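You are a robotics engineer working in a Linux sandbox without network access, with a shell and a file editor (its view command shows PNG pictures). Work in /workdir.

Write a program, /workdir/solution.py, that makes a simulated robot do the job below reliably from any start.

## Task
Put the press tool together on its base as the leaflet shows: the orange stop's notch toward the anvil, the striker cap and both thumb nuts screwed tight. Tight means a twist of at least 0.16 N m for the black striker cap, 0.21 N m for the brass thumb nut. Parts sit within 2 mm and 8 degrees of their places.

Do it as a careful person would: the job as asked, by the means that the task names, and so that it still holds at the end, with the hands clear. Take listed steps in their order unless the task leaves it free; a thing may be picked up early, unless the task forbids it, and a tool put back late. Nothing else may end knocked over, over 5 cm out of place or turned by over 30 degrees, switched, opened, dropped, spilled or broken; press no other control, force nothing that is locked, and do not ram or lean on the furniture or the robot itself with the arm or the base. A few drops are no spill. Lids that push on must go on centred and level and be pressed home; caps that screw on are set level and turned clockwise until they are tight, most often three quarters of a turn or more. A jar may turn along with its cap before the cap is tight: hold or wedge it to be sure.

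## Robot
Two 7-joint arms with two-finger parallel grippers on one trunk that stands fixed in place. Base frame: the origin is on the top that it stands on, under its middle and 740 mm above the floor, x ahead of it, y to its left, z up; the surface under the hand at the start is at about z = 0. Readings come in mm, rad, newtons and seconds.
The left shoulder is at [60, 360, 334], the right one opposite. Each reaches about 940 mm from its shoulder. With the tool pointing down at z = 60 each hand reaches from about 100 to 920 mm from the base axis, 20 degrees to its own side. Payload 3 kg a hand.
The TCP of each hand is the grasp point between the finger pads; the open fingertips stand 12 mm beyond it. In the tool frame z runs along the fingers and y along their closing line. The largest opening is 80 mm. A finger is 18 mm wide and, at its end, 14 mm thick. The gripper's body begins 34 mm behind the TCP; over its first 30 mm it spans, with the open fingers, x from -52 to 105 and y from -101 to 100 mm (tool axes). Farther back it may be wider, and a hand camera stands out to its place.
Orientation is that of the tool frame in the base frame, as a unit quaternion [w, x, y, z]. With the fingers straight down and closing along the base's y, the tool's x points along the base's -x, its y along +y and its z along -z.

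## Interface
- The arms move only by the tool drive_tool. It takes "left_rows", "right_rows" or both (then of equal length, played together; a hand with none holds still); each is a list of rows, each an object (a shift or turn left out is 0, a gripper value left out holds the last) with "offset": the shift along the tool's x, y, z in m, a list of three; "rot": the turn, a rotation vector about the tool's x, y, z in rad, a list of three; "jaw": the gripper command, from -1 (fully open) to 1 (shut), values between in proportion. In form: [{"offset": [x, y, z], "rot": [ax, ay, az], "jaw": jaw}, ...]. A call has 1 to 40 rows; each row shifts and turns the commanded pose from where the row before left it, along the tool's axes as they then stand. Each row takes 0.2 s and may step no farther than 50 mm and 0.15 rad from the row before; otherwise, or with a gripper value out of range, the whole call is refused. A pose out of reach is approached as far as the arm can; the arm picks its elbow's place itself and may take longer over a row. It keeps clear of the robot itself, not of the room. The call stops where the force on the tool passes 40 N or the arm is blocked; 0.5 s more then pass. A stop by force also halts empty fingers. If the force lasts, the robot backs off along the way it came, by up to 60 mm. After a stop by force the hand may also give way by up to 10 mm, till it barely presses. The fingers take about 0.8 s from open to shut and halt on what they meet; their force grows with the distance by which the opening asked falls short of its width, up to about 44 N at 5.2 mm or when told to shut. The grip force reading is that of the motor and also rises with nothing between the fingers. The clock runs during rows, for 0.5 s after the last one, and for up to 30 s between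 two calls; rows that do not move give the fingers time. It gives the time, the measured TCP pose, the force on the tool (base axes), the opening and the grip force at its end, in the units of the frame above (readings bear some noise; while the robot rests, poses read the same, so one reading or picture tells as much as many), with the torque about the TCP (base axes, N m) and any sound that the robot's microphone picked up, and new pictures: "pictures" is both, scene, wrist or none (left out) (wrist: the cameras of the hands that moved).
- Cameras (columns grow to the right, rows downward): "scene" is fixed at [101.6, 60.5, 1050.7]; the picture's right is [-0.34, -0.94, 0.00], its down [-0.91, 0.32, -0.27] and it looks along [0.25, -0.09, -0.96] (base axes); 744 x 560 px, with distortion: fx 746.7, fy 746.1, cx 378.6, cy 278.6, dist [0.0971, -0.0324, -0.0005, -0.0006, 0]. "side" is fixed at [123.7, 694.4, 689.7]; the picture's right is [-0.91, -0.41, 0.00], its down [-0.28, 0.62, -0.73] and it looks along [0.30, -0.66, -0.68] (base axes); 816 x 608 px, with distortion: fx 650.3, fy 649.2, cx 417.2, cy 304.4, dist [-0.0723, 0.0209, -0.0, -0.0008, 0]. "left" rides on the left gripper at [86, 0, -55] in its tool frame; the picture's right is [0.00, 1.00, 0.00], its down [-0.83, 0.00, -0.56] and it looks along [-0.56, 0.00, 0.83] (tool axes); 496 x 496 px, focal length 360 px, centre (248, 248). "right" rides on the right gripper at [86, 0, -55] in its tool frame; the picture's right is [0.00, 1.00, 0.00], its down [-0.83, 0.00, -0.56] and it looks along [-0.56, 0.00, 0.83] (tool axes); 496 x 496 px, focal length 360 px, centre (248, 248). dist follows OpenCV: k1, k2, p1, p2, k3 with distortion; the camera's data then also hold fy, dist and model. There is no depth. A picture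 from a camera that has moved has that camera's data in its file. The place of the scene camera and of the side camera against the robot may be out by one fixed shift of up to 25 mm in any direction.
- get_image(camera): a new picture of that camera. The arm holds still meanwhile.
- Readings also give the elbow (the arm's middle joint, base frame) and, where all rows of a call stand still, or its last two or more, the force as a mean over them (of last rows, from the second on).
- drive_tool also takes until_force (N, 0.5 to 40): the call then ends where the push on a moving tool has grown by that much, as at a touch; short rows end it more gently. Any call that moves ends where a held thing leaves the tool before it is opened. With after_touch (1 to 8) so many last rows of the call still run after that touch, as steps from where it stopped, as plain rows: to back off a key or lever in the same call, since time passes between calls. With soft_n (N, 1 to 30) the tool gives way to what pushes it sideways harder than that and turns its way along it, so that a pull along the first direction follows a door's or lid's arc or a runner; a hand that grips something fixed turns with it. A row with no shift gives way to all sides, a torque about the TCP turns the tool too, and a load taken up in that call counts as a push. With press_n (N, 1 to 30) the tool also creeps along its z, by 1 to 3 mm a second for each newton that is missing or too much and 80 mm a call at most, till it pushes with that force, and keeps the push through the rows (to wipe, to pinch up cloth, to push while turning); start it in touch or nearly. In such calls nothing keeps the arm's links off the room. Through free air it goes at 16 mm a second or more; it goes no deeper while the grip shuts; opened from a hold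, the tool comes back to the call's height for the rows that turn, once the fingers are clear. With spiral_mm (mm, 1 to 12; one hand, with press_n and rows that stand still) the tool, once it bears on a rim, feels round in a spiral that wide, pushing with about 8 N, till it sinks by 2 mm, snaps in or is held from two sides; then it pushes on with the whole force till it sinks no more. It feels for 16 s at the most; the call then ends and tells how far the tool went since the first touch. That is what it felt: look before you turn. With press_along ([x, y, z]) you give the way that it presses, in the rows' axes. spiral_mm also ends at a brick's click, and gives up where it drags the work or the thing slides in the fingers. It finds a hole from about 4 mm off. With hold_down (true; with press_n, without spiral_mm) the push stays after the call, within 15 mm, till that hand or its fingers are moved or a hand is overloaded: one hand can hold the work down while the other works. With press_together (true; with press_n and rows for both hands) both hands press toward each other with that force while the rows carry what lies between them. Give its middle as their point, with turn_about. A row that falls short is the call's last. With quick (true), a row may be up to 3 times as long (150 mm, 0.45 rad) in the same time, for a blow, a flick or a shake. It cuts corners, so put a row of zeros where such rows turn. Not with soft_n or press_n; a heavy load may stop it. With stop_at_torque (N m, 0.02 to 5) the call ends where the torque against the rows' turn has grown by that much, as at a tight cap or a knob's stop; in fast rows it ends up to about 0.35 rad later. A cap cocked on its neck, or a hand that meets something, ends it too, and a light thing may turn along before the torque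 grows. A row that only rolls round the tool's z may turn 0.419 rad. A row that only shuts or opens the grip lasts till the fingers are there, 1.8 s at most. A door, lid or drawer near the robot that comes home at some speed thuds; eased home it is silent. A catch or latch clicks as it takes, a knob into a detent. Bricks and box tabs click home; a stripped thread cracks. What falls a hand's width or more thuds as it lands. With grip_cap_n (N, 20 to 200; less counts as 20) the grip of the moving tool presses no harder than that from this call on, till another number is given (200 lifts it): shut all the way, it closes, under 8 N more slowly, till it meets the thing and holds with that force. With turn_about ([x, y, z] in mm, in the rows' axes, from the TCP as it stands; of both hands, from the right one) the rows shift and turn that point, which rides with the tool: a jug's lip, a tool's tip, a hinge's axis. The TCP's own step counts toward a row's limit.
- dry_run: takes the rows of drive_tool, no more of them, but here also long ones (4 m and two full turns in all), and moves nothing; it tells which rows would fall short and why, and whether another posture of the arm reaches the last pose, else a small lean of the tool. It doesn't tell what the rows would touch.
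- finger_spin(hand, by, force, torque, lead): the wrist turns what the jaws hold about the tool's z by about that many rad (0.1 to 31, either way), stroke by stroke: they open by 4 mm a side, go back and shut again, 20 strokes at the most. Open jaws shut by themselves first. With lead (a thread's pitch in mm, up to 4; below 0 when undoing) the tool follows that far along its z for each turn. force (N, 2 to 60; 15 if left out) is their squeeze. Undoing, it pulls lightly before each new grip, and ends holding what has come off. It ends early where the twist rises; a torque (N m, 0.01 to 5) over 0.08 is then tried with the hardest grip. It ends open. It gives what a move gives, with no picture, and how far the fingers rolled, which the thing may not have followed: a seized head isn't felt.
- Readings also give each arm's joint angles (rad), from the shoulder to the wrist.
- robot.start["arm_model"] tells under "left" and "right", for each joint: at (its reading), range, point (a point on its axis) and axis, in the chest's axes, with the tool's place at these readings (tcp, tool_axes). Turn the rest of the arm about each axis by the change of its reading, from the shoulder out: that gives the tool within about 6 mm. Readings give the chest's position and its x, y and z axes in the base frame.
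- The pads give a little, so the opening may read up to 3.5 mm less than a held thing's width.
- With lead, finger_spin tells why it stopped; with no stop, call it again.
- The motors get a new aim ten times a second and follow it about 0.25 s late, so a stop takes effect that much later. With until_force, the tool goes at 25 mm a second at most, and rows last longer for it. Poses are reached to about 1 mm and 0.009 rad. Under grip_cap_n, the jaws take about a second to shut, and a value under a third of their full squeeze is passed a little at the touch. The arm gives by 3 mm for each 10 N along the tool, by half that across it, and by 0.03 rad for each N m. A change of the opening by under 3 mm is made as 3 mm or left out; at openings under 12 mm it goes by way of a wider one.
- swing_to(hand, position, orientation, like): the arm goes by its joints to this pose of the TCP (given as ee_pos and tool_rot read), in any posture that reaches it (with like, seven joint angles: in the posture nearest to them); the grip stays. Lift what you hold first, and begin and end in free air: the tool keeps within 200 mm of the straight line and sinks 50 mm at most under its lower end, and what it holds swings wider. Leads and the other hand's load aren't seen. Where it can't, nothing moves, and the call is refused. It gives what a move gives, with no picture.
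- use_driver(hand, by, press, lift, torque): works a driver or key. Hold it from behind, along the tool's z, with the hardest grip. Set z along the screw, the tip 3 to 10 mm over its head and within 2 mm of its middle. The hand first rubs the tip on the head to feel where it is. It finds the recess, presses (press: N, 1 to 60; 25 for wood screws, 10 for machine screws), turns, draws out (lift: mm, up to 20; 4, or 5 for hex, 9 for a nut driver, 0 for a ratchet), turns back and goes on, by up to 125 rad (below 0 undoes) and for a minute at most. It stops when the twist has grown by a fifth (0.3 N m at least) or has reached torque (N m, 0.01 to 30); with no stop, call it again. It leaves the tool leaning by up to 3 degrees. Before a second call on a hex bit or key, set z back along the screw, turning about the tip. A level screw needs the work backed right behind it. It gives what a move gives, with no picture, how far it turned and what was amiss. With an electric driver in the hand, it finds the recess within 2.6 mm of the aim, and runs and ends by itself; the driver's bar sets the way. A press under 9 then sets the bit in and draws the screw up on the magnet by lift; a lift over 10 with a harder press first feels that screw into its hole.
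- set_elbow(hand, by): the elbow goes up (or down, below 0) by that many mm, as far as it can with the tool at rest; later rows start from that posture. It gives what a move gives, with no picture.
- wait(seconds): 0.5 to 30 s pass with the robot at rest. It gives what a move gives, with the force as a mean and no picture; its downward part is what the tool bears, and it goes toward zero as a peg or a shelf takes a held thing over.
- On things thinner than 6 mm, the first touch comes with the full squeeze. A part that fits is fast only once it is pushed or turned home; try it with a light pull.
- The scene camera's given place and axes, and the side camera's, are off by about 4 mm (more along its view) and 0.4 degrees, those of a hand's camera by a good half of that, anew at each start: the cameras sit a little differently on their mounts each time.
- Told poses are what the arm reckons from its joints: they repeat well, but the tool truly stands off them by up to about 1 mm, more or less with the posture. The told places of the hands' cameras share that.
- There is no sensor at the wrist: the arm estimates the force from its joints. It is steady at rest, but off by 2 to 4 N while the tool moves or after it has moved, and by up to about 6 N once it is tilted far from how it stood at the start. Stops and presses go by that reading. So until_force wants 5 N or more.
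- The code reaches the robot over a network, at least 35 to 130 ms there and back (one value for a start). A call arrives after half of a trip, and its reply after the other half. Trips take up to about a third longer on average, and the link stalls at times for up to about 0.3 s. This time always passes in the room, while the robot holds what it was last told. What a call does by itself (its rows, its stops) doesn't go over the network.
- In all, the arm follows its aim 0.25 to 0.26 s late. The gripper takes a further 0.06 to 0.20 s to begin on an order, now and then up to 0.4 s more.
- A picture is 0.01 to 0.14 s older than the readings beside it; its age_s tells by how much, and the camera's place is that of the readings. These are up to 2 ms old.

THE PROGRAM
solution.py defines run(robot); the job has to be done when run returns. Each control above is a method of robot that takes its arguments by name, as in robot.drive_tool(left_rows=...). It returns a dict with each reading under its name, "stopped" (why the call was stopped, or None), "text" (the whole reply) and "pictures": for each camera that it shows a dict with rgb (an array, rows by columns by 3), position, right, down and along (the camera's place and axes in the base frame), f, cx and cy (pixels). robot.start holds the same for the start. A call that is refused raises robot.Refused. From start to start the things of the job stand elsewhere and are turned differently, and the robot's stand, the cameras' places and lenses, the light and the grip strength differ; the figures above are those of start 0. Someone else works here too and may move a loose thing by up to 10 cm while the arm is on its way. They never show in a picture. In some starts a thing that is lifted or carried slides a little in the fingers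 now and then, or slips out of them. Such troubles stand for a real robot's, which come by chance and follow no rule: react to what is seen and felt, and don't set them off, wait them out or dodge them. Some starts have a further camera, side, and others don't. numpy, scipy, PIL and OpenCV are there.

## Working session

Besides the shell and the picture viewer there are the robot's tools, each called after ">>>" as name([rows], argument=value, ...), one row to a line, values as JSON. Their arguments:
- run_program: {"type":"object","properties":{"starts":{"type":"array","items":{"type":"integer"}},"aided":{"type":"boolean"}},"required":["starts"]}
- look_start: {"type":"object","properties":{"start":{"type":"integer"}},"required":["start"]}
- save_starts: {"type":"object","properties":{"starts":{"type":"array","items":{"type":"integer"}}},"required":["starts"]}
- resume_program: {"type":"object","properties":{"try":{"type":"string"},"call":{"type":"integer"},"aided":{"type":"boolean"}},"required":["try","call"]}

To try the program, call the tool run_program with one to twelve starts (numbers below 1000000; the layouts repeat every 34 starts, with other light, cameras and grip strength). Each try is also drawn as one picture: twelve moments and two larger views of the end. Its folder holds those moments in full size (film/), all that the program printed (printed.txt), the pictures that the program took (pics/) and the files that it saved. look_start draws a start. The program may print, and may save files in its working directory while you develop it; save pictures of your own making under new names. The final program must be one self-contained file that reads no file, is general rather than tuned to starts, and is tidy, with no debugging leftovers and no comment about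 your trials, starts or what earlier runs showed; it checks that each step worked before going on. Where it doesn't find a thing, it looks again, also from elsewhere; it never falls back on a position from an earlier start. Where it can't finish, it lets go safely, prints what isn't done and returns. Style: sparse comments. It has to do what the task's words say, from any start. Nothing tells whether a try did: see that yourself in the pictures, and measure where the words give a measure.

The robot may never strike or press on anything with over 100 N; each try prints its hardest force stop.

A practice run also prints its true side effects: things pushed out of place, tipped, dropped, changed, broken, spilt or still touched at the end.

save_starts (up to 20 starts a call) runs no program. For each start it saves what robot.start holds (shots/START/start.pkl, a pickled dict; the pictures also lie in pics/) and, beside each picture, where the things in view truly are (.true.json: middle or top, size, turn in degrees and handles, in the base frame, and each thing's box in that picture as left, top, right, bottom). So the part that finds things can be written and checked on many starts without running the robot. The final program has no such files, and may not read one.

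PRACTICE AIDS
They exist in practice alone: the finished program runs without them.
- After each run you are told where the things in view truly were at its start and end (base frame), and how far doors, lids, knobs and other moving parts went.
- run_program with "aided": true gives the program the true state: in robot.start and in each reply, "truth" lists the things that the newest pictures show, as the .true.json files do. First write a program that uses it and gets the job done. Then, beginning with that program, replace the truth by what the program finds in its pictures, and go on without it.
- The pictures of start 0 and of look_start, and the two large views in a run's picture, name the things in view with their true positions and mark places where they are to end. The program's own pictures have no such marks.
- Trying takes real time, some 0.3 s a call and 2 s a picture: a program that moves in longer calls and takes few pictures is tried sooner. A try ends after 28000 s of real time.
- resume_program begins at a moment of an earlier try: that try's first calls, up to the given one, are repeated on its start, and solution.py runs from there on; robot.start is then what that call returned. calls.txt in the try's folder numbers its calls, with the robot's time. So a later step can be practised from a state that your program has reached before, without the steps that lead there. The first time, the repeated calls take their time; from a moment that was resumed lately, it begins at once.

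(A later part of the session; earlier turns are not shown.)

```bash
cd /workdir && ls -la . src dev runs | head -100 && wc -l src/*.py
```

```text
.:
total 92
drwxr-xr-x  9 agent agent  4096 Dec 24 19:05 .
drwxr-xr-x 22 root  root   4096 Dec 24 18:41 ..
drwxr-xr-x  3 agent agent  4096 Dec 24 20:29 dev
drwxr-xr-x  2 agent agent  4096 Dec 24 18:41 pics
drwxr-xr-x 13 agent agent  4096 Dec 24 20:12 runs
drwxr-xr-x 36 agent agent  4096 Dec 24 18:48 shots
-rw-r--r--  1 agent agent 56392 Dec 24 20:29 solution.py
drwxr-xr-x  2 agent agent  4096 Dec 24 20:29 src
drwxr-xr-x  3 agent agent  4096 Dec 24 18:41 start0
drwxr-xr-x  2 agent agent  4096 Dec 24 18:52 view

dev:
total 136
drwxr-xr-x 3 agent agent  4096 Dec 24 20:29 .
drwxr-xr-x 9 agent agent  4096 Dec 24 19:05 ..
drwxr-xr-x 2 agent agent  4096 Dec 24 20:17 __pycache__
-rw-r--r-- 1 agent agent  1758 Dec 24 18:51 base0.py
-rw-r--r-- 1 agent agent   385 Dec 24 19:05 build.py
-rw-r--r-- 1 agent agent  6117 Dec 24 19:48 exp1.py
-rw-r--r-- 1 agent agent  1383 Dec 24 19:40 exp2.py
-rw-r--r-- 1 agent agent  1742 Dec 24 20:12 exp3.py
-rw-r--r-- 1 agent agent   293 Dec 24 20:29 exp4.py
-rw-r--r-- 1 agent agent  1478 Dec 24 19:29 fake.py
-rw-r--r-- 1 agent agent  1934 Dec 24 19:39 log.py
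-rw-r--r-- 1 agent agent   657 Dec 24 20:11 m.py
-rw-r--r-- 1 agent agent  1163 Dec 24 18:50 map.py
-rw-r--r-- 1 agent agent   685 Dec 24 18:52 mont.py
-rw-r--r-- 1 agent agent  1771 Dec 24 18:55 rect.py
-rw-r--r-- 1 agent agent   713 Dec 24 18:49 sheet.py
-rw-r--r-- 1 agent agent 54163 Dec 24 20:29 sol.py
-rw-r--r-- 1 agent agent   937 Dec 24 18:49 truth.py
-rw-r--r-- 1 agent agent  5001 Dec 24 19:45 tw.py

runs:
total 52
drwxr-xr-x 13 agent agent 4096 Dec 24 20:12 .
drwxr-xr-x  9 agent agent 4096 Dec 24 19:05 ..
drwxr-xr-x  3 agent agent 4096 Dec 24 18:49 003_start4
drwxr-xr-x  4 agent agent 4096 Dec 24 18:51 004_start4
drwxr-xr-x  4 agent agent 4096 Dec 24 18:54 005_start4
drwxr-xr-x  4 agent agent 4096 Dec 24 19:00 006_start5
drwxr-xr-x  5 agent agent 4096 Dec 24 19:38 007_start0
drwxr-xr-x  5 agent agent 4096 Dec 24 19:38 007_start4
drwxr-xr-x  5 agent agent 4096 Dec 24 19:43 008_start2
drwxr-xr-x  5 agent agent 4096 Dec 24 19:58 009_start0
drwxr-xr-x  5 agent agent 4096 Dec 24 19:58 009_start3
drwxr-xr-x  5 agent agent 4096 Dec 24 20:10 009_start9
drwxr-xr-x  5 agent agent 4096 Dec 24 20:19 010_start9

src:
total 80
drwxr-xr-x 2 agent agent  4096 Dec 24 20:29 .
drwxr-xr-x 9 agent agent  4096 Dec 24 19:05 ..
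-rw-r--r-- 1 agent agent  2569 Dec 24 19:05 00_head.py
-rw-r--r-- 1 agent agent  8511 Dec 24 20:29 10_shapes.py
-rw-r--r-- 1 agent agent  4702 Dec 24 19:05 20_arm.py
-rw-r--r-- 1 agent agent 10339 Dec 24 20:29 25_plan.py
-rw-r--r-- 1 agent agent  9497 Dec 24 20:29 30_picture.py
-rw-r--r-- 1 agent agent  6154 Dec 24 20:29 40_hand.py
-rw-r--r-- 1 agent agent  3815 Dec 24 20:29 45_rig.py
-rw-r--r-- 1 agent agent  3638 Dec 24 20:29 50_find.py
-rw-r--r-- 1 agent agent  4938 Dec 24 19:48 60_carry.py
  103 src/00_head.py
  171 src/10_shapes.py
   94 src/20_arm.py
  203 src/25_plan.py
  183 src/30_picture.py
  137 src/40_hand.py
   84 src/45_rig.py
   75 src/50_find.py
  113 src/60_carry.py
 1163 total
```

```bash
cd /workdir && cat src/00_head.py src/10_shapes.py src/20_arm.py
```

```text
"""Puts the press tool together on its base, in the leaflet's order.

Lengths are in mm and angles in rad, in the robot's base frame unless a name says otherwise.
"""
import heapq
import itertools

import cv2
import numpy as np
from scipy.spatial.transform import Rotation

UP = np.array([0.0, 0.0, 1.0])
TOOL_DOWN = np.diag([-1.0, 1.0, -1.0])


class Trouble(Exception):
    """A step that did not work out."""


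def vec(*values):
    return np.array(values, float)


def unit(v):
    return v / np.maximum(np.linalg.norm(v, axis=-1, keepdims=True), 1e-9)


def wrap(angle, period=2 * np.pi):
    return (angle + period / 2) % period - period / 2


def axis_turn(angle, i, j):
    angle = np.asarray(angle, float)
    rot = np.zeros(angle.shape + (3, 3))
    rot[..., 3 - i - j, 3 - i - j] = 1
    rot[..., i, i] = rot[..., j, j] = np.cos(angle)
    rot[..., j, i] = np.sin(angle)
    rot[..., i, j] = -rot[..., j, i]
    return rot


def rot_x(angle):
    return axis_turn(angle, 1, 2)


def rot_y(angle):
    return axis_turn(angle, 2, 0)


def rot_z(angle):
    return axis_turn(angle, 0, 1)


def from_rotvec(v):
    return Rotation.from_rotvec(v).as_matrix()


def to_rotvec(rot):
    return Rotation.from_matrix(rot).as_rotvec()


def apply(rot, v):
    return (rot @ np.asarray(v, float)[..., None])[..., 0]


class Pose:
    """A place and a turn; `a @ b` chains poses and `a(points)` carries points out of a's frame."""

    def __init__(self, pos=(0, 0, 0), rot=None):
        self.pos = np.array(pos, float)
        self.rot = np.eye(3) if rot is None else np.array(rot, float)

    def __matmul__(self, other):
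        return Pose(self(other.pos), self.rot @ other.rot)

    def __call__(self, points):
        return np.asarray(points, float) @ self.rot.T + self.pos

    def inverse(self):
        return Pose(-self.rot.T @ self.pos, self.rot.T)

    def moved(self, shift):
        return Pose(self.pos + shift, self.rot)

    def toward(self, other, share):
        turn = from_rotvec(share * to_rotvec(self.rot.T @ other.rot))
        return Pose(self.pos + share * (other.pos - self.pos), self.rot @ turn)

    def apart(self, other):
        """Distance and angle to another pose."""
        return np.linalg.norm(other.pos - self.pos), np.linalg.norm(to_rotvec(self.rot.T @ other.rot))

    @property
    def yaw(self):
        return np.arctan2(self.rot[1, 0], self.rot[0, 0])

    @property
    def tilt(self):
        return np.arccos(np.clip(self.rot[2, 2], -1, 1))


def flat_pose(x, y, z=0.0, yaw=0.0):
    return Pose((x, y, z), rot_z(yaw))


# ---------------------------------------------------------------- shapes

class Solid:
    """An upright prism whose outline is a rectangle with round corners, or a circle."""

    def __init__(self, half_x, half_y, corner, z0, z1, x=0.0, y=0.0, bevel=0.5):
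        self.centre = vec(x, y, (z0 + z1) / 2)
        self.half = vec(half_x, half_y, (z1 - z0) / 2)
        self.corner, self.bevel, self.z0, self.z1 = corner, bevel, z0, z1
        self.round = corner == half_x == half_y

    def distance(self, points):
        d = np.abs(points - self.centre) - self.half
        dx, dy, dz = d[..., 0] + self.corner, d[..., 1] + self.corner, d[..., 2]
        side = np.hypot(np.maximum(dx, 0), np.maximum(dy, 0)) + np.minimum(np.maximum(dx, dy), 0) - self.corner
        return np.hypot(np.maximum(side, 0), np.maximum(dz, 0)) + np.minimum(np.maximum(side, dz), 0)

    def hides(self, points, eye, grow):
        """Which points lie in or behind the solid, grown by a margin, as seen from the eye."""
        start, ray = points - self.centre, eye - points + 1e-9
        half = self.half + grow - (0 if self.round else 0.3 * self.corner * vec(1, 1, 0))
        a, b = (-half - start) / ray, (half - start) / ray
        enter, leave = np.maximum(np.minimum(a, b).max(1), 0), np.minimum(np.maximum(a, b).min(1), 1)
        hidden = enter < leave
        if self.round:
            nearest = -(start[:, :2] * ray[:, :2]).sum(1) / (ray[:, :2] ** 2).sum(1)
            at = start + np.clip(nearest, enter, np.maximum(enter, leave))[:, None] * ray
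            hidden &= np.hypot(at[:, 0], at[:, 1]) < half[0]
        return hidden

    def outline(self, step):
        """Points round the outline at z = 0, with their outward normals."""
        core = self.half[:2] - self.corner
        points, normals = [], []
        for k, signs in enumerate(((1, 1), (-1, 1), (-1, -1), (1, -1))):
            count = max(int(self.corner * np.pi / 2 / step + 0.5), 5 if self.round else 1)
            angle = (k + (np.arange(count) + 0.5) / count) * np.pi / 2
            arc = np.c_[np.cos(angle), np.sin(angle)]
            count = int(2 * core[k % 2] / step)
            out = rot_z((k + 1) * np.pi / 2)[:2, 0]
            run = np.outer((np.arange(count) + 0.5) / max(count, 1) * 2 * core[k % 2], (-out[1], out[0]))
            points += [core * signs + self.corner * arc, core * signs + self.corner * out + run]
            normals += [arc, np.tile(out, (count, 1))]
        points, normals = np.concatenate(points) + self.centre[:2], np.concatenate(normals)
        return np.c_[points, np.zeros(len(points))], np.c_[normals, np.zeros(len(points))]

    def silhouette(self, eye, step):
        """Points and tangents of the outer contour as seen from the eye."""
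        ring, out = self.outline(step)
        facing = ((eye - ring) * out).sum(1)
        points, tangents = [], []
        for z, up in ((self.z1, 1), (self.z0, -1)):
            height = (eye[2] - z) * up
            on = facing * height < 0
            normal = unit(abs(height) * out[on] + np.abs(facing[on, None]) * up * UP)
            points.append(ring[on] + z * UP + self.bevel * (normal - out[on] - up * UP))
            tangents.append(np.cross(UP, out[on]))
        away = np.hypot(*(eye - self.centre)[:2])
        if self.round and away > self.corner:
            bearing = np.arctan2(*(eye - self.centre)[1::-1])
            view = max(away / np.linalg.norm(eye - self.centre), 0.2)
            heights = np.arange(self.z0 + 1.5, self.z1 - 1, step / view)
            for side in (1, -1):
                foot = self.centre * (1, 1, 0) + self.corner * rot_z(bearing + side * np.arccos(self.corner / away))[:, 0]
                points.append(foot + np.outer(heights, UP))
                tangents.append(np.tile(UP, (len(heights), 1)))
        return np.concatenate(points), np.concatenate(tangents)


def drum(radius, z0, z1, x=0.0, y=0.0, bevel=0.5):
    return Solid(radius, radius, radius, z0, z1, x, y, bevel)


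def rim(solid, step=2.0):
    ring, out = solid.outline(step)
    return ring + solid.z1 * UP, np.cross(UP, out)


def circle(radius, z, x=0.0, y=0.0):
    return rim(drum(radius, z, z, x, y))


def stroke(*corners, step=2.0):
    points, tangents = [], []
    for a, b in zip(np.array(corners[:-1], float), np.array(corners[1:], float)):
        count = max(int(np.linalg.norm(b - a) / step), 2)
        points.append(a + np.outer((np.arange(count) + 0.5) / count, b - a))
        tangents.append(np.tile(unit(b - a), (count, 1)))
    return np.concatenate(points), np.concatenate(tangents)


class Shape:
    """Solids, and marks on them such as the rims of holes. The origin is the middle of the foot."""

    def __init__(self, solids, marks=(), step=2.0, cut=None):
        self.solids, self.marks, self.step, self.cut = solids, marks, step, cut
        self.height = max((s.z1 for s in solids), default=0)
        self.radius = max((np.hypot(*s.centre[:2]) + np.hypot(*(s.half[:2] - s.corner)) + s.corner
                           for s in solids), default=0)
        self.round = all(s.round and not s.centre[:2].any() for s in solids)

    def distance(self, points):
        return np.min([s.distance(points) for s in self.solids], axis=0)

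    def hides(self, points, eye, grow):
        hidden = np.zeros(len(points), bool)
        for s in self.solids:
            hidden |= s.hides(points, eye, grow)
        return hidden

    def edges(self, eye):
        """Points and tangents of the edges that the eye sees."""
        parts = [s.silhouette(eye, self.step) for s in self.solids] + list(self.marks)
        points, tangents = (np.concatenate(column) for column in zip(*parts))
        shown = ~self.hides(points, eye, -0.9)
        if self.cut:
            shown &= self.cut.distance(points) > 0
        return points[shown], tangents[shown]


POST_X, POST_TOP, BASE_TOP = 60.0, 122.0, 24.0
DOWEL_X, DOWEL_Y = 24.0, 36.0

SHAPES = {
    "base": Shape(
        [Solid(85, 52, 6.3, 0, BASE_TOP, bevel=1.2)]
        + [drum(r, z0, z1, s * POST_X) for s in (1, -1) for r, z0, z1 in ((8, BASE_TOP, 101), (4.9, 101, POST_TOP - 0.5))],
        [stroke((-25, -36, BASE_TOP), (25, -36, BASE_TOP), (0, -48, BASE_TOP), (-25, -36, BASE_TOP)),
         rim(Solid(84.6, 51.6, 6, 0, BASE_TOP - 0.4), 4.0), circle(16.5, BASE_TOP)]
        + [circle(5.4, BASE_TOP, s * DOWEL_X, DOWEL_Y) for s in (1, -1)], step=3.0, cut=Solid(90, 60, 0, -1, 10)),
    "anvil": Shape([drum(14.9, 0, 22, bevel=0.8)], [circle(10, 22)]),
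    "dowel": Shape([drum(3.95, 0, 34, bevel=1.0)], [circle(3.6, 34)], step=1.2),
    "stop": Shape([Solid(35.9, 10.8, 0.5, 0, 12, bevel=0.2)],
                  [stroke((-11.5, -10.3, 12), (0, -1.5, 12), (11.5, -10.3, 12))]
                  + [circle(5.1, 12, s * DOWEL_X, 2) for s in (1, -1)], cut=Solid(12, 0.7, 0, -1, 13, y=-11.1)),
    "collar": Shape([drum(12.9, 0, 26, bevel=0.8)], [circle(9.1, 26)]),
    "stripper": Shape([Solid(78, 18, 7, 0, 8)], [circle(7.6, 8)] + [circle(9.5, 8, s * POST_X) for s in (1, -1)], step=3.0),
    "spring": Shape([drum(12.8, 0.6, 32, bevel=0.1)], [circle(8.6, 32)]),
    "plate": Shape([Solid(80, 22.9, 7.6, 0, 14), drum(13.8, 14, 20, bevel=1.2)],
                   [circle(11.3, 20)] + [circle(9.4, 14, s * POST_X) for s in (1, -1)], step=3.0),
    "punch": Shape([drum(5.9, 0, 52.5), drum(9.9, 52.5, 67)], [circle(9.6, 67)], step=1.5),
    "cap": Shape([drum(18.9, 0, 20, bevel=1.3), drum(9, 20, 32, bevel=1.0)]),
    "nut": Shape([drum(15.9, 5, 16), drum(9, 0, 5)], [circle(5.5, 16)]),
    "block": Shape([Solid(70, 23, 3.3, 0, 20)], step=3.0),
    "rack": Shape([Solid(6, 105, 0.5, 0, 14, x=s * 30) for s in (1, -1)]
                  + [Solid(24, 6, 0.5, 0, 8, y=s * 90) for s in (1, -1)], step=4.0),
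    "leaflet": Shape([Solid(210, 148.5, 0.5, -4, 0, y=148.5)], step=8.0),
}
LEAFLET_LEAN = np.radians(62)


class Thing:
    """A shape somewhere in the room; `doubt` is the margin that the arms keep to it."""

    def __init__(self, kind, pose, doubt=2.0, shape=None):
        self.kind, self.pose, self.doubt = kind, pose, doubt
        self.shape = shape or SHAPES[kind]
        self.fitted = False

    @property
    def middle(self):
        return self.pose(self.shape.height / 2 * UP)

    def distance(self, points):
        return self.shape.distance(self.pose.inverse()(points)) - self.doubt

    def hides(self, points, eye, grow=1.0):
        inverse = self.pose.inverse()
        return self.shape.hides(inverse(points), inverse(eye), grow)


# ---------------------------------------------------------------- arm kinematics

UPPER_ARM = vec(82.5, 0, 316)
FOREARM = vec(-82.5, 0, 384)
WRIST_TO_TCP = vec(-88, 0, 207)

# Balls round the links: the joint whose frame carries each, its centre there and its radius.
SHOULDER_BALLS = [(0, 0, y, 0, 58) for y in (-72, -25, 25, 72)] + [(0, 0, -45, -75, 55), (1, 0, 45, 75, 55)]
UPPER_BALLS = ([(2, 0, 0, z, 57) for z in (120, 165, 210)] + [(2, 40, 35, 265, 55)]
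               + [(3, 0, y, 0, 56) for y in (-55, 0, 55)] + [(3, -45, -30, 50, 55)])
FORE_BALLS = ([(3, -82.5, 0, z, 57) for z in (110, 160)] + [(4, 0, -35, -175, 52)]
              + [(4, 0, -80, z, 36) for z in (-140, -100, -60)])
WRIST_BALLS = ([(4, 0, y, 0, 50) for y in (-80, -40, 5)] + [(5, -45, 0, 0, 48)]
               + [(5, -88, 0, z, 47) for z in (-35, 5, 45, 75)])
LINK_BALLS = np.array(SHOULDER_BALLS + UPPER_BALLS + FORE_BALLS + WRIST_BALLS, float)
FIRST_UPPER = len(SHOULDER_BALLS)
FIRST_FORE = FIRST_UPPER + len(UPPER_BALLS)
FIRST_WRIST = FIRST_FORE + len(FORE_BALLS)


class Arm:
    """Kinematics of one arm. Postures use the right arm's signs and may come in batches."""

    def __init__(self, model, chest):
        self.shoulder = np.add(chest, model["point"][0])
        side = np.sign(model["axis"][0][2])
        self.signs = vec(side, 1, side, 1, side, 1, side)
        self.low, self.high = np.sort(np.array(model["range"]) * self.signs[:, None], axis=1).T

    def frames(self, q):
        """Places and turns of the seven joints; the last is the tool's."""
        rots = [rot_z(q[..., 0])]
        for i in range(1, 7):
            rots.append(rots[-1] @ (rot_y if i % 2 else rot_z)(q[..., i]))
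        elbow = self.shoulder + rots[2] @ UPPER_ARM
        wrist = elbow + rots[3] @ FOREARM
        shoulder = np.broadcast_to(self.shoulder, elbow.shape)
        places = [shoulder, shoulder, shoulder, elbow, wrist, wrist, wrist + rots[5] @ WRIST_TO_TCP]
        return np.stack(places, -2), np.stack(rots, -3)

    def tool(self, q):
        places, rots = self.frames(q)
        return Pose(places[6], rots[6])

    def balls(self, q):
        places, rots = self.frames(q)
        joint = LINK_BALLS[:, 0].astype(int)
        return places[..., joint, :] + apply(rots[..., joint, :, :], LINK_BALLS[:, 1:4])

    def slack(self, q):
        return np.minimum(q - self.low, self.high - q).min(-1)

    def postures(self, pose, step=0.05):
        """All postures that reach a pose, sampled along the last joint."""
        q7 = np.tile(np.arange(self.low[6], self.high[6], step), 2)
        branch = np.repeat([1, -1], len(q7) // 2)
        rot6 = pose.rot @ rot_z(-q7)
        span = apply(rot6.transpose(0, 2, 1), pose.pos - self.shoulder) - WRIST_TO_TCP
        upper, fore = np.linalg.norm(UPPER_ARM), np.linalg.norm(FOREARM)
        straight = np.arctan2(UPPER_ARM[0], UPPER_ARM[2]) - np.arctan2(FOREARM[0], FOREARM[2])
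        with np.errstate(invalid="ignore"):
            q4 = straight + np.arccos(((span ** 2).sum(1) - upper ** 2 - fore ** 2) / (2 * upper * fore))
            span4 = rot_y(-q4) @ UPPER_ARM + FOREARM
            q6 = branch * np.arccos(span4[:, 2] / np.hypot(span[:, 0], span[:, 2]))
        q6 = wrap(q6 - np.arctan2(span[:, 0], span[:, 2]))
        span5 = apply(rot_y(q6), span)
        q5 = wrap(np.arctan2(span4[:, 1], span4[:, 0]) - np.arctan2(span5[:, 1], span5[:, 0]))
        rot3 = rot6 @ rot_y(-q6) @ rot_z(-q5) @ rot_y(-q4)
        found = []
        for s in (1, -1):
            q1 = np.arctan2(s * rot3[:, 1, 2], s * rot3[:, 0, 2])
            q2 = s * np.arccos(np.clip(rot3[:, 2, 2], -1, 1))
            q3 = np.arctan2(s * rot3[:, 2, 1], -s * rot3[:, 2, 0])
            found.append(np.stack([q1, q2, q3, q4, q5, q6, q7], 1))
        found = np.concatenate(found)
        found = found[np.isfinite(found).all(1)]
        return found[self.slack(found) > 0]

    def jacobian(self, q):
        places, rots = self.frames(q)
        axes = np.stack([rots[..., i, :, 1 if i % 2 else 2] for i in range(7)], -2)
        return np.concatenate([np.cross(axes, places[..., 6:, :] - places) / 300, axes], -1).swapaxes(-1, -2)

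    def follow(self, q, pose):
        """The postures nearest to q that reach a nearby pose, and which of them do."""
        for _ in range(5):
            places, rots = self.frames(q)
            miss = np.c_[(pose.pos - places[:, 6]) / 300, to_rotvec(pose.rot @ rots[:, 6].transpose(0, 2, 1))]
            jac = self.jacobian(q)
            gram = jac @ jac.transpose(0, 2, 1) + 1e-4 * np.eye(6)
            q = q + np.clip(apply(jac.transpose(0, 2, 1) @ np.linalg.inv(gram), miss), -0.3, 0.3)
        return q, np.abs(miss).max(1) < 2e-3
```

```bash
cd /workdir && cat src/25_plan.py src/30_picture.py
```

```text
# ---------------------------------------------------------------- clearance and planning

def box_balls(x, y, z, radius, spacing):
    """Balls that line the faces of a box given by its three spans."""
    axes = [np.linspace(lo + radius, hi - radius, max(int(np.ceil((hi - lo - 2 * radius) / spacing)), 1) + 1)
            for lo, hi in map(sorted, (x, y, z))]
    grid = np.stack(np.meshgrid(*axes), -1).reshape(-1, 3)
    grid = grid[((grid == grid.min(0)) | (grid == grid.max(0))).any(1)]
    return np.c_[grid, np.full(len(grid), radius)]


HAND_BODY = np.concatenate([
    box_balls((-21, 21), (-103, 103), (-52, -34), 7, 9),
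    box_balls((-22, 22), (-103, 103), (-118, -44), 21, 14),
    box_balls((-32, 32), (-45, 45), (-125, -70), 24, 16),
    box_balls((-52, -28), (-16, 16), (-83, -44), 2, 8),
    box_balls((75, 111), (-16, 16), (-86, -49), 4, 8),
    [(x, 0, -95 + (x - 28) * 0.39, 8) for x in range(28, 85, 6)]])
HAND_CORE = np.array([(0, y, z, 24) for y in (-80, -40, 0, 40, 80) for z in (-55, -92)]
                     + [(93, 0, -67, 22), (55, 0, -84, 10), (-40, 0, -62, 22), (0, 0, -10, 24)], float)
HAND_MIDDLE, HAND_RADIUS = vec(0, 0, -50), 135.0
FAR = 60.0


def hand_balls(gap, load=None):
    """The hand in the tool's frame, with a held thing whose pose is given in that frame."""
    balls = [HAND_BODY]
    for s in (1, -1):
        for half, inner, outer, z in ((9, 0, 15, (-5, 12)), (10, 6, 21, (-14, -4)), (10.5, 10, 27, (-34, -13))):
            balls.append(box_balls((-half, half), (s * (gap / 2 + inner), s * (gap / 2 + outer)), z, 2, 6))
    for solid in load.shape.solids if load else ():
        ring = solid.outline(8.0)[0]
        balls += [np.c_[load.pose(ring + z * UP), np.zeros(len(ring))] for z in (solid.z0, solid.z1)]
    return np.concatenate(balls)


def fixture(solids, pose, doubt):
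    return Thing("fixture", pose, doubt, Shape(solids))


def arm_mount(shoulder, doubt):
    return fixture([drum(76, 0, 25), drum(67, 0, 90), drum(58, 0, 270), Solid(75, 92, 25, 0, 15, x=-78),
                    Solid(70, 66, 25, 0, 95, x=-75)], flat_pose(*shoulder[:2]), doubt)


MAST = [fixture([drum(50, 0, 80), Solid(82, 27, 4, 96, 118, x=-8)], Pose(), 10.0),
        fixture([Solid(17, 17, 3, 0, 720)], Pose((0, 0, 116), rot_y(-0.2)), 14.0),
        fixture([Solid(60, 110, 10, 810, 920, x=-130)], Pose(), 14.0)]


class Room:
    """What is known of the table: its bounds and the things on it."""

    def __init__(self):
        self.right_wall, self.back_wall = -490.0, 690.0
        self.things = []

    def of(self, kind):
        return [t for t in self.things if t.kind == kind]

    def wall_gap(self, points):
        return np.minimum(points[..., 1] - self.right_wall, self.back_wall - points[..., 0])


def body_balls(arm, q):
    return np.r_[np.c_[arm.balls(q), LINK_BALLS[:, 4]], np.c_[arm.tool(q)(HAND_CORE[:, :3]), HAND_CORE[:, 3]]]


PARKED = [vec(turn, back, 0, bend, 0, wrist, 0) for back, bend, wrist in ((-0.35, 1.75, 1.5), (-0.45, 1.0, 1.9))
          for turn in (0, -0.7, 0.7, -1.4, 1.4)]


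class Planner:
    """Finds postures and ways for one arm. With no posture given, the other arm is taken to make way."""

    def __init__(self, arm, room, other_arm, other_q=None, skip=()):
        self.arm, self.room = arm, room
        self.mount = arm_mount(arm.shoulder, 35.0)
        self.tall = MAST + [arm_mount(other_arm.shoulder, 47.0)]
        self.things = [t for t in room.things if t not in skip]
        self.other = body_balls(other_arm, PARKED[0])[:FIRST_UPPER + 3] if other_q is None else body_balls(other_arm, other_q)
        self.other[:FIRST_UPPER, 3] += 17

    def other_gap(self, points):
        squares = (points ** 2).sum(-1)[..., None] - 2 * points @ self.other[:, :3].T + (self.other[:, :3] ** 2).sum(1)
        return (np.sqrt(np.maximum(squares, 0)) - self.other[:, 3]).min(-1) - 24

    def hand_gap(self, places, rots, balls):
        """Clearance of the hand at a batch of tool poses; the table counts only when it is touched."""
        points = places[:, None] + balls[:, :3] @ rots.transpose(0, 2, 1)
        gap = np.minimum((self.room.wall_gap(points) - balls[:, 3]).min(1), FAR)
        over_table = (points[..., 2] - balls[:, 3]).min(1)
        gap = np.where(over_table < -0.01, over_table, gap)
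        middle = places + rots @ HAND_MIDDLE
        for distance in [t.distance for t in self.things + self.tall + [self.mount]] + [self.other_gap]:
            near = distance(middle) < HAND_RADIUS + gap
            if near.any():
                gap[near] = np.minimum(gap[near], (distance(points[near]) - balls[:, 3]).min(1))
        return gap

    def arm_gap(self, q):
        """Clearance of the links at a batch of postures, from the room and from the robot."""
        centres, radii = self.arm.balls(q), LINK_BALLS[:, 4]
        moving, sizes = centres[:, FIRST_UPPER:], radii[FIRST_UPPER:]
        gaps = [self.room.wall_gap(moving), moving[..., 2] - 30, self.other_gap(moving)]
        lowest = (moving[..., 2] - sizes).min()
        gaps += [t.distance(moving) for t in self.tall + self.things
                 if t.kind in ("fixture", "leaflet") or t.pose.pos[2] + t.shape.height > lowest - FAR]
        gap = np.minimum((np.min(gaps, axis=0) - sizes).min(1), FAR)
        gap = np.minimum(gap, (self.mount.distance(centres[:, FIRST_FORE:]) - radii[FIRST_FORE:]).min(1))
        places, rots = self.arm.frames(q)
        ends = np.concatenate([centres[:, FIRST_WRIST:], places[:, 6:] + HAND_CORE[:, :3] @ rots[:, 6].transpose(0, 2, 1)], 1)
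        near = slice(0, FIRST_UPPER + 3)
        apart = np.linalg.norm(ends[:, :, None] - centres[:, None, near], axis=-1)
        own = apart - np.r_[radii[FIRST_WRIST:], HAND_CORE[:, 3]][:, None] - radii[near]
        return np.minimum(gap, (own - np.where(np.arange(near.stop) < FIRST_UPPER, 34, 10)).min((1, 2)))

    def gap(self, q, balls):
        places, rots = self.arm.frames(q)
        return np.minimum(self.arm_gap(q), self.hand_gap(places[:, 6], rots[:, 6], balls))

    def strain(self, q, gap):
        """How awkward postures are."""
        twisted = 0.35 * np.abs(q[:, 2]) + 0.3 * np.abs(q[:, 4]) + 0.15 * np.abs(q[:, 0])
        stretched = 2 * np.maximum(1.0 - q[:, 3], 0)
        return (twisted + stretched + 8 * np.maximum(0.25 - self.arm.slack(q), 0)
                + 0.04 * np.maximum(40 - gap, 0))

    def reach(self, poses, balls, now):
        """The cost and the first posture of the best way to run through poses, or None."""
        steps = [poses[0]]
        for a, b in zip(poses, poses[1:]):
            length, angle = a.apart(b)
            count = int(max(length / 35, angle / 0.3)) + 1
            steps += [a.toward(b, (i + 1) / count) for i in range(count)]
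        q = self.arm.postures(steps[-1], 0.03)
        q = q[(self.arm.slack(q) > 0.05) & (q[:, 3] > 0.62)]
        if not len(q):
            return None
        hand = self.hand_gap(np.array([p.pos for p in steps]), np.array([p.rot for p in steps]), balls).min()
        if hand < 0:
            return None
        gap = self.arm_gap(q)
        q, cost = q[gap > 0], self.strain(q, gap)[gap > 0]
        order = np.argsort(cost)
        keep = np.r_[order[:6], order[6::max(len(order) // 14, 1)]]
        q, cost = q[keep], cost[keep]
        for pose in steps[-2::-1]:
            if not len(q):
                break
            q, good = self.arm.follow(q, pose)
            gap = self.arm_gap(q)
            good &= (gap > 0) & (self.arm.slack(q) > 0.05)
            q, cost = q[good], np.maximum(cost, self.strain(q, gap))[good]
        if not len(q):
            return None
        cost = cost + 0.08 * np.abs(q - now).sum(1) + 3 / (1.5 + hand)
        return cost.min(), q[cost.argmin()]

    def swing_is_clear(self, a, b, balls, margins):
        """Whether the straight way between two postures is clear and keeps the tool near its chord."""
        share = np.linspace(0, 1, int(np.abs(b - a).max() / 0.05) + 3)
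        q = a + share[:, None] * (b - a)
        places = self.arm.frames(q)[0][:, 6]
        chord = places[0] + share[:, None] * (places[-1] - places[0])
        if np.linalg.norm(places - chord, axis=1).max() > 170 or places[:, 2].min() < places[[0, -1], 2].min() - 35:
            return False
        travel = np.abs(b - a).max() * share
        wanted = np.minimum(np.minimum(margins[0] - 2 + 12 * travel, margins[1] - 2 + 12 * travel[::-1]), 14)
        return all((self.gap(q[k::3], balls) > wanted[k::3]).all() for k in (1, 2, 0))

    def route(self, start, goal, balls, rng):
        """Postures to swing through from start to goal, or None."""
        nodes = np.array([start, goal])
        for spread in (0, 0.4, 0.9, 1.6):
            if spread:
                extra = start + rng.random((70, 1)) * (goal - start) + rng.normal(0, spread, (70, 7)) * (.7, .6, .7, .6, 1, .7, .7)
                raised = [self.arm.follow(q[None], self.arm.tool(q).moved(spread * 130 * UP))[0] for q in (start, goal)]
                extra = np.clip(np.concatenate(raised + [extra]), self.arm.low + 0.1, self.arm.high - 0.1)
                extra = extra[self.gap(extra, balls) > 15]
                nodes = np.r_[nodes, extra[self.arm.frames(extra)[0][:, 6, 2] > 110][:24]]
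            margins = self.gap(nodes, balls)
            places, rots = self.arm.frames(nodes)
            toll = 0.4 + np.maximum(places[:, 6, 2] - 250, 0) / 400 + (1 + rots[:, 6, 2, 2])
            length = np.linalg.norm(nodes[:, None] - nodes, axis=-1)
            queue, done = [(length[0, 1], 0.0, [0])], set()
            for _ in range(260):
                if not queue:
                    break
                _, spent, path = heapq.heappop(queue)
                while path[-1] in done and queue:
                    _, spent, path = heapq.heappop(queue)
                if path[-1] in done or len(path) > 1 and not self.swing_is_clear(*nodes[path[-2:]], balls, margins[path[-2:]]):
                    continue
                if path[-1] == 1:
                    return list(nodes[path[1:]])
                done.add(path[-1])
                for n in set(range(len(nodes))) - done:
                    cost = spent + length[path[-1], n] + toll[n] * (n != 1)
                    heapq.heappush(queue, (cost + 1.5 * length[n, 1], cost, path + [n]))
        return None


# ---------------------------------------------------------------- pictures and edge fitting

def sample(image, pixels, outside=0):
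    """Image values at pixel positions of any batch shape."""
    flat = pixels.reshape(-1, 2).astype(np.float32)
    count = len(flat)
    flat = np.resize(flat, (count // 1024 + 1, 1024, 2))
    values = cv2.remap(image, flat, None, cv2.INTER_LINEAR, borderValue=(outside,) * 4)
    return values.reshape((-1,) + image.shape[2:])[:count].reshape(pixels.shape[:-1] + image.shape[2:])


def told_place(data):
    return Pose(data["position"], Rotation.from_matrix(np.c_[data["right"], data["down"], data["along"]]).as_matrix())


class Picture:
    """A camera picture with its colours taken relative to the green table top."""

    def __init__(self, data, place, table=None):
        self.place = place
        self.focal, self.centre = data["f"], vec(data["cx"], data["cy"]) - 0.5
        rgb = np.asarray(data["rgb"], np.float32)
        self.size = vec(*rgb.shape[1::-1])
        self.blockers = []
        coarse = np.dstack(np.meshgrid(*[np.arange(1.5, n, 4) for n in self.size]))
        self.floor = self.onto(coarse, 0.0)
        self.open = self.rays(coarse)[..., 2] < -0.15
        smooth = cv2.GaussianBlur(rgb, (0, 0), 1.0)
        self.table = self.table_colour(smooth, table)
        log = np.log((smooth + 8) / (self.table + 8))
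        self.red, self.blue, self.light = log[..., 0] - log[..., 1], log[..., 2] - log[..., 1], log[..., 1]
        r, g, b = cv2.split(cv2.GaussianBlur(rgb, (0, 0), 0.8) / self.table)
        channels = cv2.merge([(r + g + b) / 3, 1.5 * (r - g), 1.5 * (b - g)])
        dx, dy = (cv2.Scharr(channels, -1, *order) / 32 for order in ((1, 0), (0, 1)))
        self.tensor = cv2.merge([(dx * dx).sum(2), (dx * dy).sum(2), (dy * dy).sum(2)])

    def table_colour(self, smooth, known):
        colours = smooth[2::4, 2::4][self.open & (self.floor[..., 0] > -60) & (self.floor[..., 0] < 700)]
        chroma = np.log((colours[:, [0, 2]] + 8) / (colours[:, 1:2] + 8))
        if known is None:
            green = (chroma.mean(1) < -0.08) & (np.abs(chroma[:, 0] - chroma[:, 1]) < 0.25)
        else:
            green = np.linalg.norm(chroma - np.log((known[[0, 2]] + 8) / (known[1] + 8)), axis=1) < 0.06
        green &= colours[:, 1] > 50
        self.sees_table = green.sum() > 300
        if not self.sees_table:
            return vec(135, 148, 127).astype(np.float32) if known is None else known
        level = np.median(colours[green, 1])
        red, blue = (level + 8) * np.exp(np.median(chroma[green], 0)) - 8
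        return vec(red, level, blue).astype(np.float32)

    def project(self, points):
        local = (points - self.place.pos) @ self.place.rot
        depth = local[..., 2:]
        plane = np.where(depth > 0.3 * np.linalg.norm(local, axis=-1, keepdims=True),
                         local[..., :2] / np.maximum(depth, 1e-3), 9.0)
        return plane * self.focal + self.centre

    def rays(self, pixels):
        plane = (np.asarray(pixels, float) - self.centre) / self.focal
        return np.concatenate([plane, np.ones_like(plane[..., :1])], -1) @ self.place.rot.T

    def onto(self, pixels, z):
        """Where the pixels' rays meet a level plane."""
        rays = self.rays(pixels)
        return self.place.pos + rays * (z - self.place.pos[2]) / np.minimum(rays[..., 2:], -1e-3)

    def inside(self, pixels, margin=3):
        return ((pixels > margin) & (pixels < self.size - 1 - margin)).all(-1)

    def block(self, *things):
        """Leaves out of account whatever these things hide."""
        for thing in things:
            hidden = thing.hides(self.floor.reshape(-1, 3), self.place.pos).reshape(self.open.shape)
            if hidden.any():
                self.blockers.append(thing)
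                self.open &= ~hidden

    def shows(self, points, others=()):
        """Which points lie in the frame and behind neither the robot nor the other things."""
        shown = self.inside(self.project(points))
        for thing in itertools.chain(self.blockers, others):
            shown &= ~thing.hides(points, self.place.pos)
        return shown

    def mm_per_pixel(self, point):
        return max((point - self.place.pos) @ self.place.rot[:, 2], 1.0) / self.focal

    def edge_strength(self, pixels, normals):
        """Colour change across the given edge normals, less the change along them."""
        xx, xy, yy = np.moveaxis(sample(self.tensor, pixels), -1, 0)
        nx, ny = normals[..., 0], normals[..., 1]
        across = np.maximum(xx * nx * nx + 2 * xy * nx * ny + yy * ny * ny, 0)
        return np.sqrt(across) - np.sqrt(np.maximum(xx + yy - across, 0))

    def edges_of(self, shape, pose, others=()):
        """The visible edge points of a shape, their pixels and their normals in the picture."""
        points, tangents = shape.edges(pose.inverse()(self.place.pos))
        points, tangents = pose(points), tangents @ pose.rot.T
        shown = self.shows(points, others)
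        points, tangents = points[shown], tangents[shown]
        pixels = self.project(points)
        along = unit(self.project(points + 0.1 * tangents) - pixels)
        return points, pixels, np.c_[along[:, 1], -along[:, 0]]

    def find_edges(self, pixels, normals, reach):
        """Offsets in pixels to the nearest strong edges along the normals, and a weight for each."""
        steps = np.arange(-reach, reach + 0.01, 0.5)
        profile = self.edge_strength(pixels[:, None] + steps[:, None] * normals[:, None], normals[:, None])
        left, peak, right = profile[:, :-2], profile[:, 1:-1], profile[:, 2:]
        merit = np.where((peak >= left) & (peak > right), np.sqrt(np.clip(peak, 0, 0.25)), 0)
        merit = merit * np.exp(-0.5 * (steps[1:-1] / (0.6 * reach)) ** 2)
        best = np.arange(len(pixels)), merit.argmax(1)
        left, peak, right = left[best], peak[best], right[best]
        offset = steps[1:-1][best[1]] + 0.25 * (left - right) / np.minimum(left - 2 * peak + right, -1e-6)
        weight = np.clip((peak - 0.008) / 0.03, 0, 1) * (merit[best] > 0)
        return np.where(weight > 0, offset, 0), weight


def freedoms(shifts=(), turns=()):
    """Directions in which a fit may move a thing, each scaled by how far it is likely to go."""
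    return np.array([np.r_[s, 0, 0, 0] for s in shifts] + [np.r_[0, 0, 0, t] for t in turns], float).T


def on_table(shape, spread=20.0):
    return freedoms(spread * np.eye(3)[:2], [] if shape.round else [UP * spread / shape.radius])


class Fit:
    """Moves a shape until its edges lie on edges of the pictures.

    `share` is the part of the visible edge points that found an edge, `count` their number
    and `error` the likely error along each freedom, as a part of its scale.
    """

    def __init__(self, shape, pose, pictures, free, others=(), reaches=(8, 5, 3, 2.5), pivot=None, anchor=None):
        pivot = shape.height / 2 * UP if pivot is None else pivot
        anchor = anchor or pose
        centre = anchor(pivot)
        state = np.linalg.pinv(free) @ np.r_[pose(pivot) - centre, to_rotvec(pose.rot @ anchor.rot.T)]
        for reach in np.repeat(reaches, 2):
            rows, offsets, weights = [], [], []
            for picture in pictures:
                points, pixels, normals = picture.edges_of(shape, pose, others)
                offset, weight = picture.find_edges(pixels, normals, reach)
                slope = np.stack([((picture.project(points + 0.1 * e) - pixels) * normals).sum(1) * 10 for e in np.eye(3)], 1)
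                rows.append(np.c_[slope, np.cross(points - pose(pivot), slope)] @ free)
                offsets.append(offset)
                weights.append(weight)
            rows, offsets, weights = map(np.concatenate, (rows, offsets, weights))
            step = np.zeros(len(state))
            for scale in reach * vec(0.5, 0.35, 0.25, 0.25):
                trust = weights / (1 + ((offsets - rows @ step) / scale) ** 2) ** 2 / (2 * scale) ** 2
                normal = rows.T @ (rows * trust[:, None]) + np.eye(len(state))
                step = np.linalg.solve(normal, rows.T @ (trust * offsets) - state)
            state += step
            change = free @ state
            rot = from_rotvec(change[3:]) @ anchor.rot
            pose = Pose(centre + change[:3] - rot @ pivot, rot)
        self.pose, self.count = pose, len(offsets)
        self.share = (np.minimum(2 * weights, 1) * (np.abs(offsets - rows @ step) < 1.1)).sum() / max(self.count, 1)
        self.error = np.sqrt(np.diag(np.linalg.inv(normal)))


def slide(shape, pose, pictures, shifts, others=()):
    """The shift, of those given, that lays the shape's edges best on the pictures' edges, and its score."""
    total, count = np.zeros(len(shifts)), 1e-9
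    for picture in pictures:
        points, _, normals = picture.edges_of(shape, pose, others)
        every = len(points) // 90 + 1
        points, normals = points[::every], normals[::every]
        strength = picture.edge_strength(picture.project(points + shifts[:, None]), normals)
        total += np.tanh(strength / 0.04).sum(1)
        count += len(points)
    return pose.moved(shifts[total.argmax()]), total.max() / count


def grid(radius, step, axes=np.eye(3)[:2]):
    line = np.arange(-int(radius / step), int(radius / step) + 1) * step
    cells = np.stack(np.meshgrid(*[line] * len(axes)), -1).reshape(-1, len(axes))
    return cells[np.linalg.norm(cells, axis=1) <= radius] @ np.asarray(axes)
```

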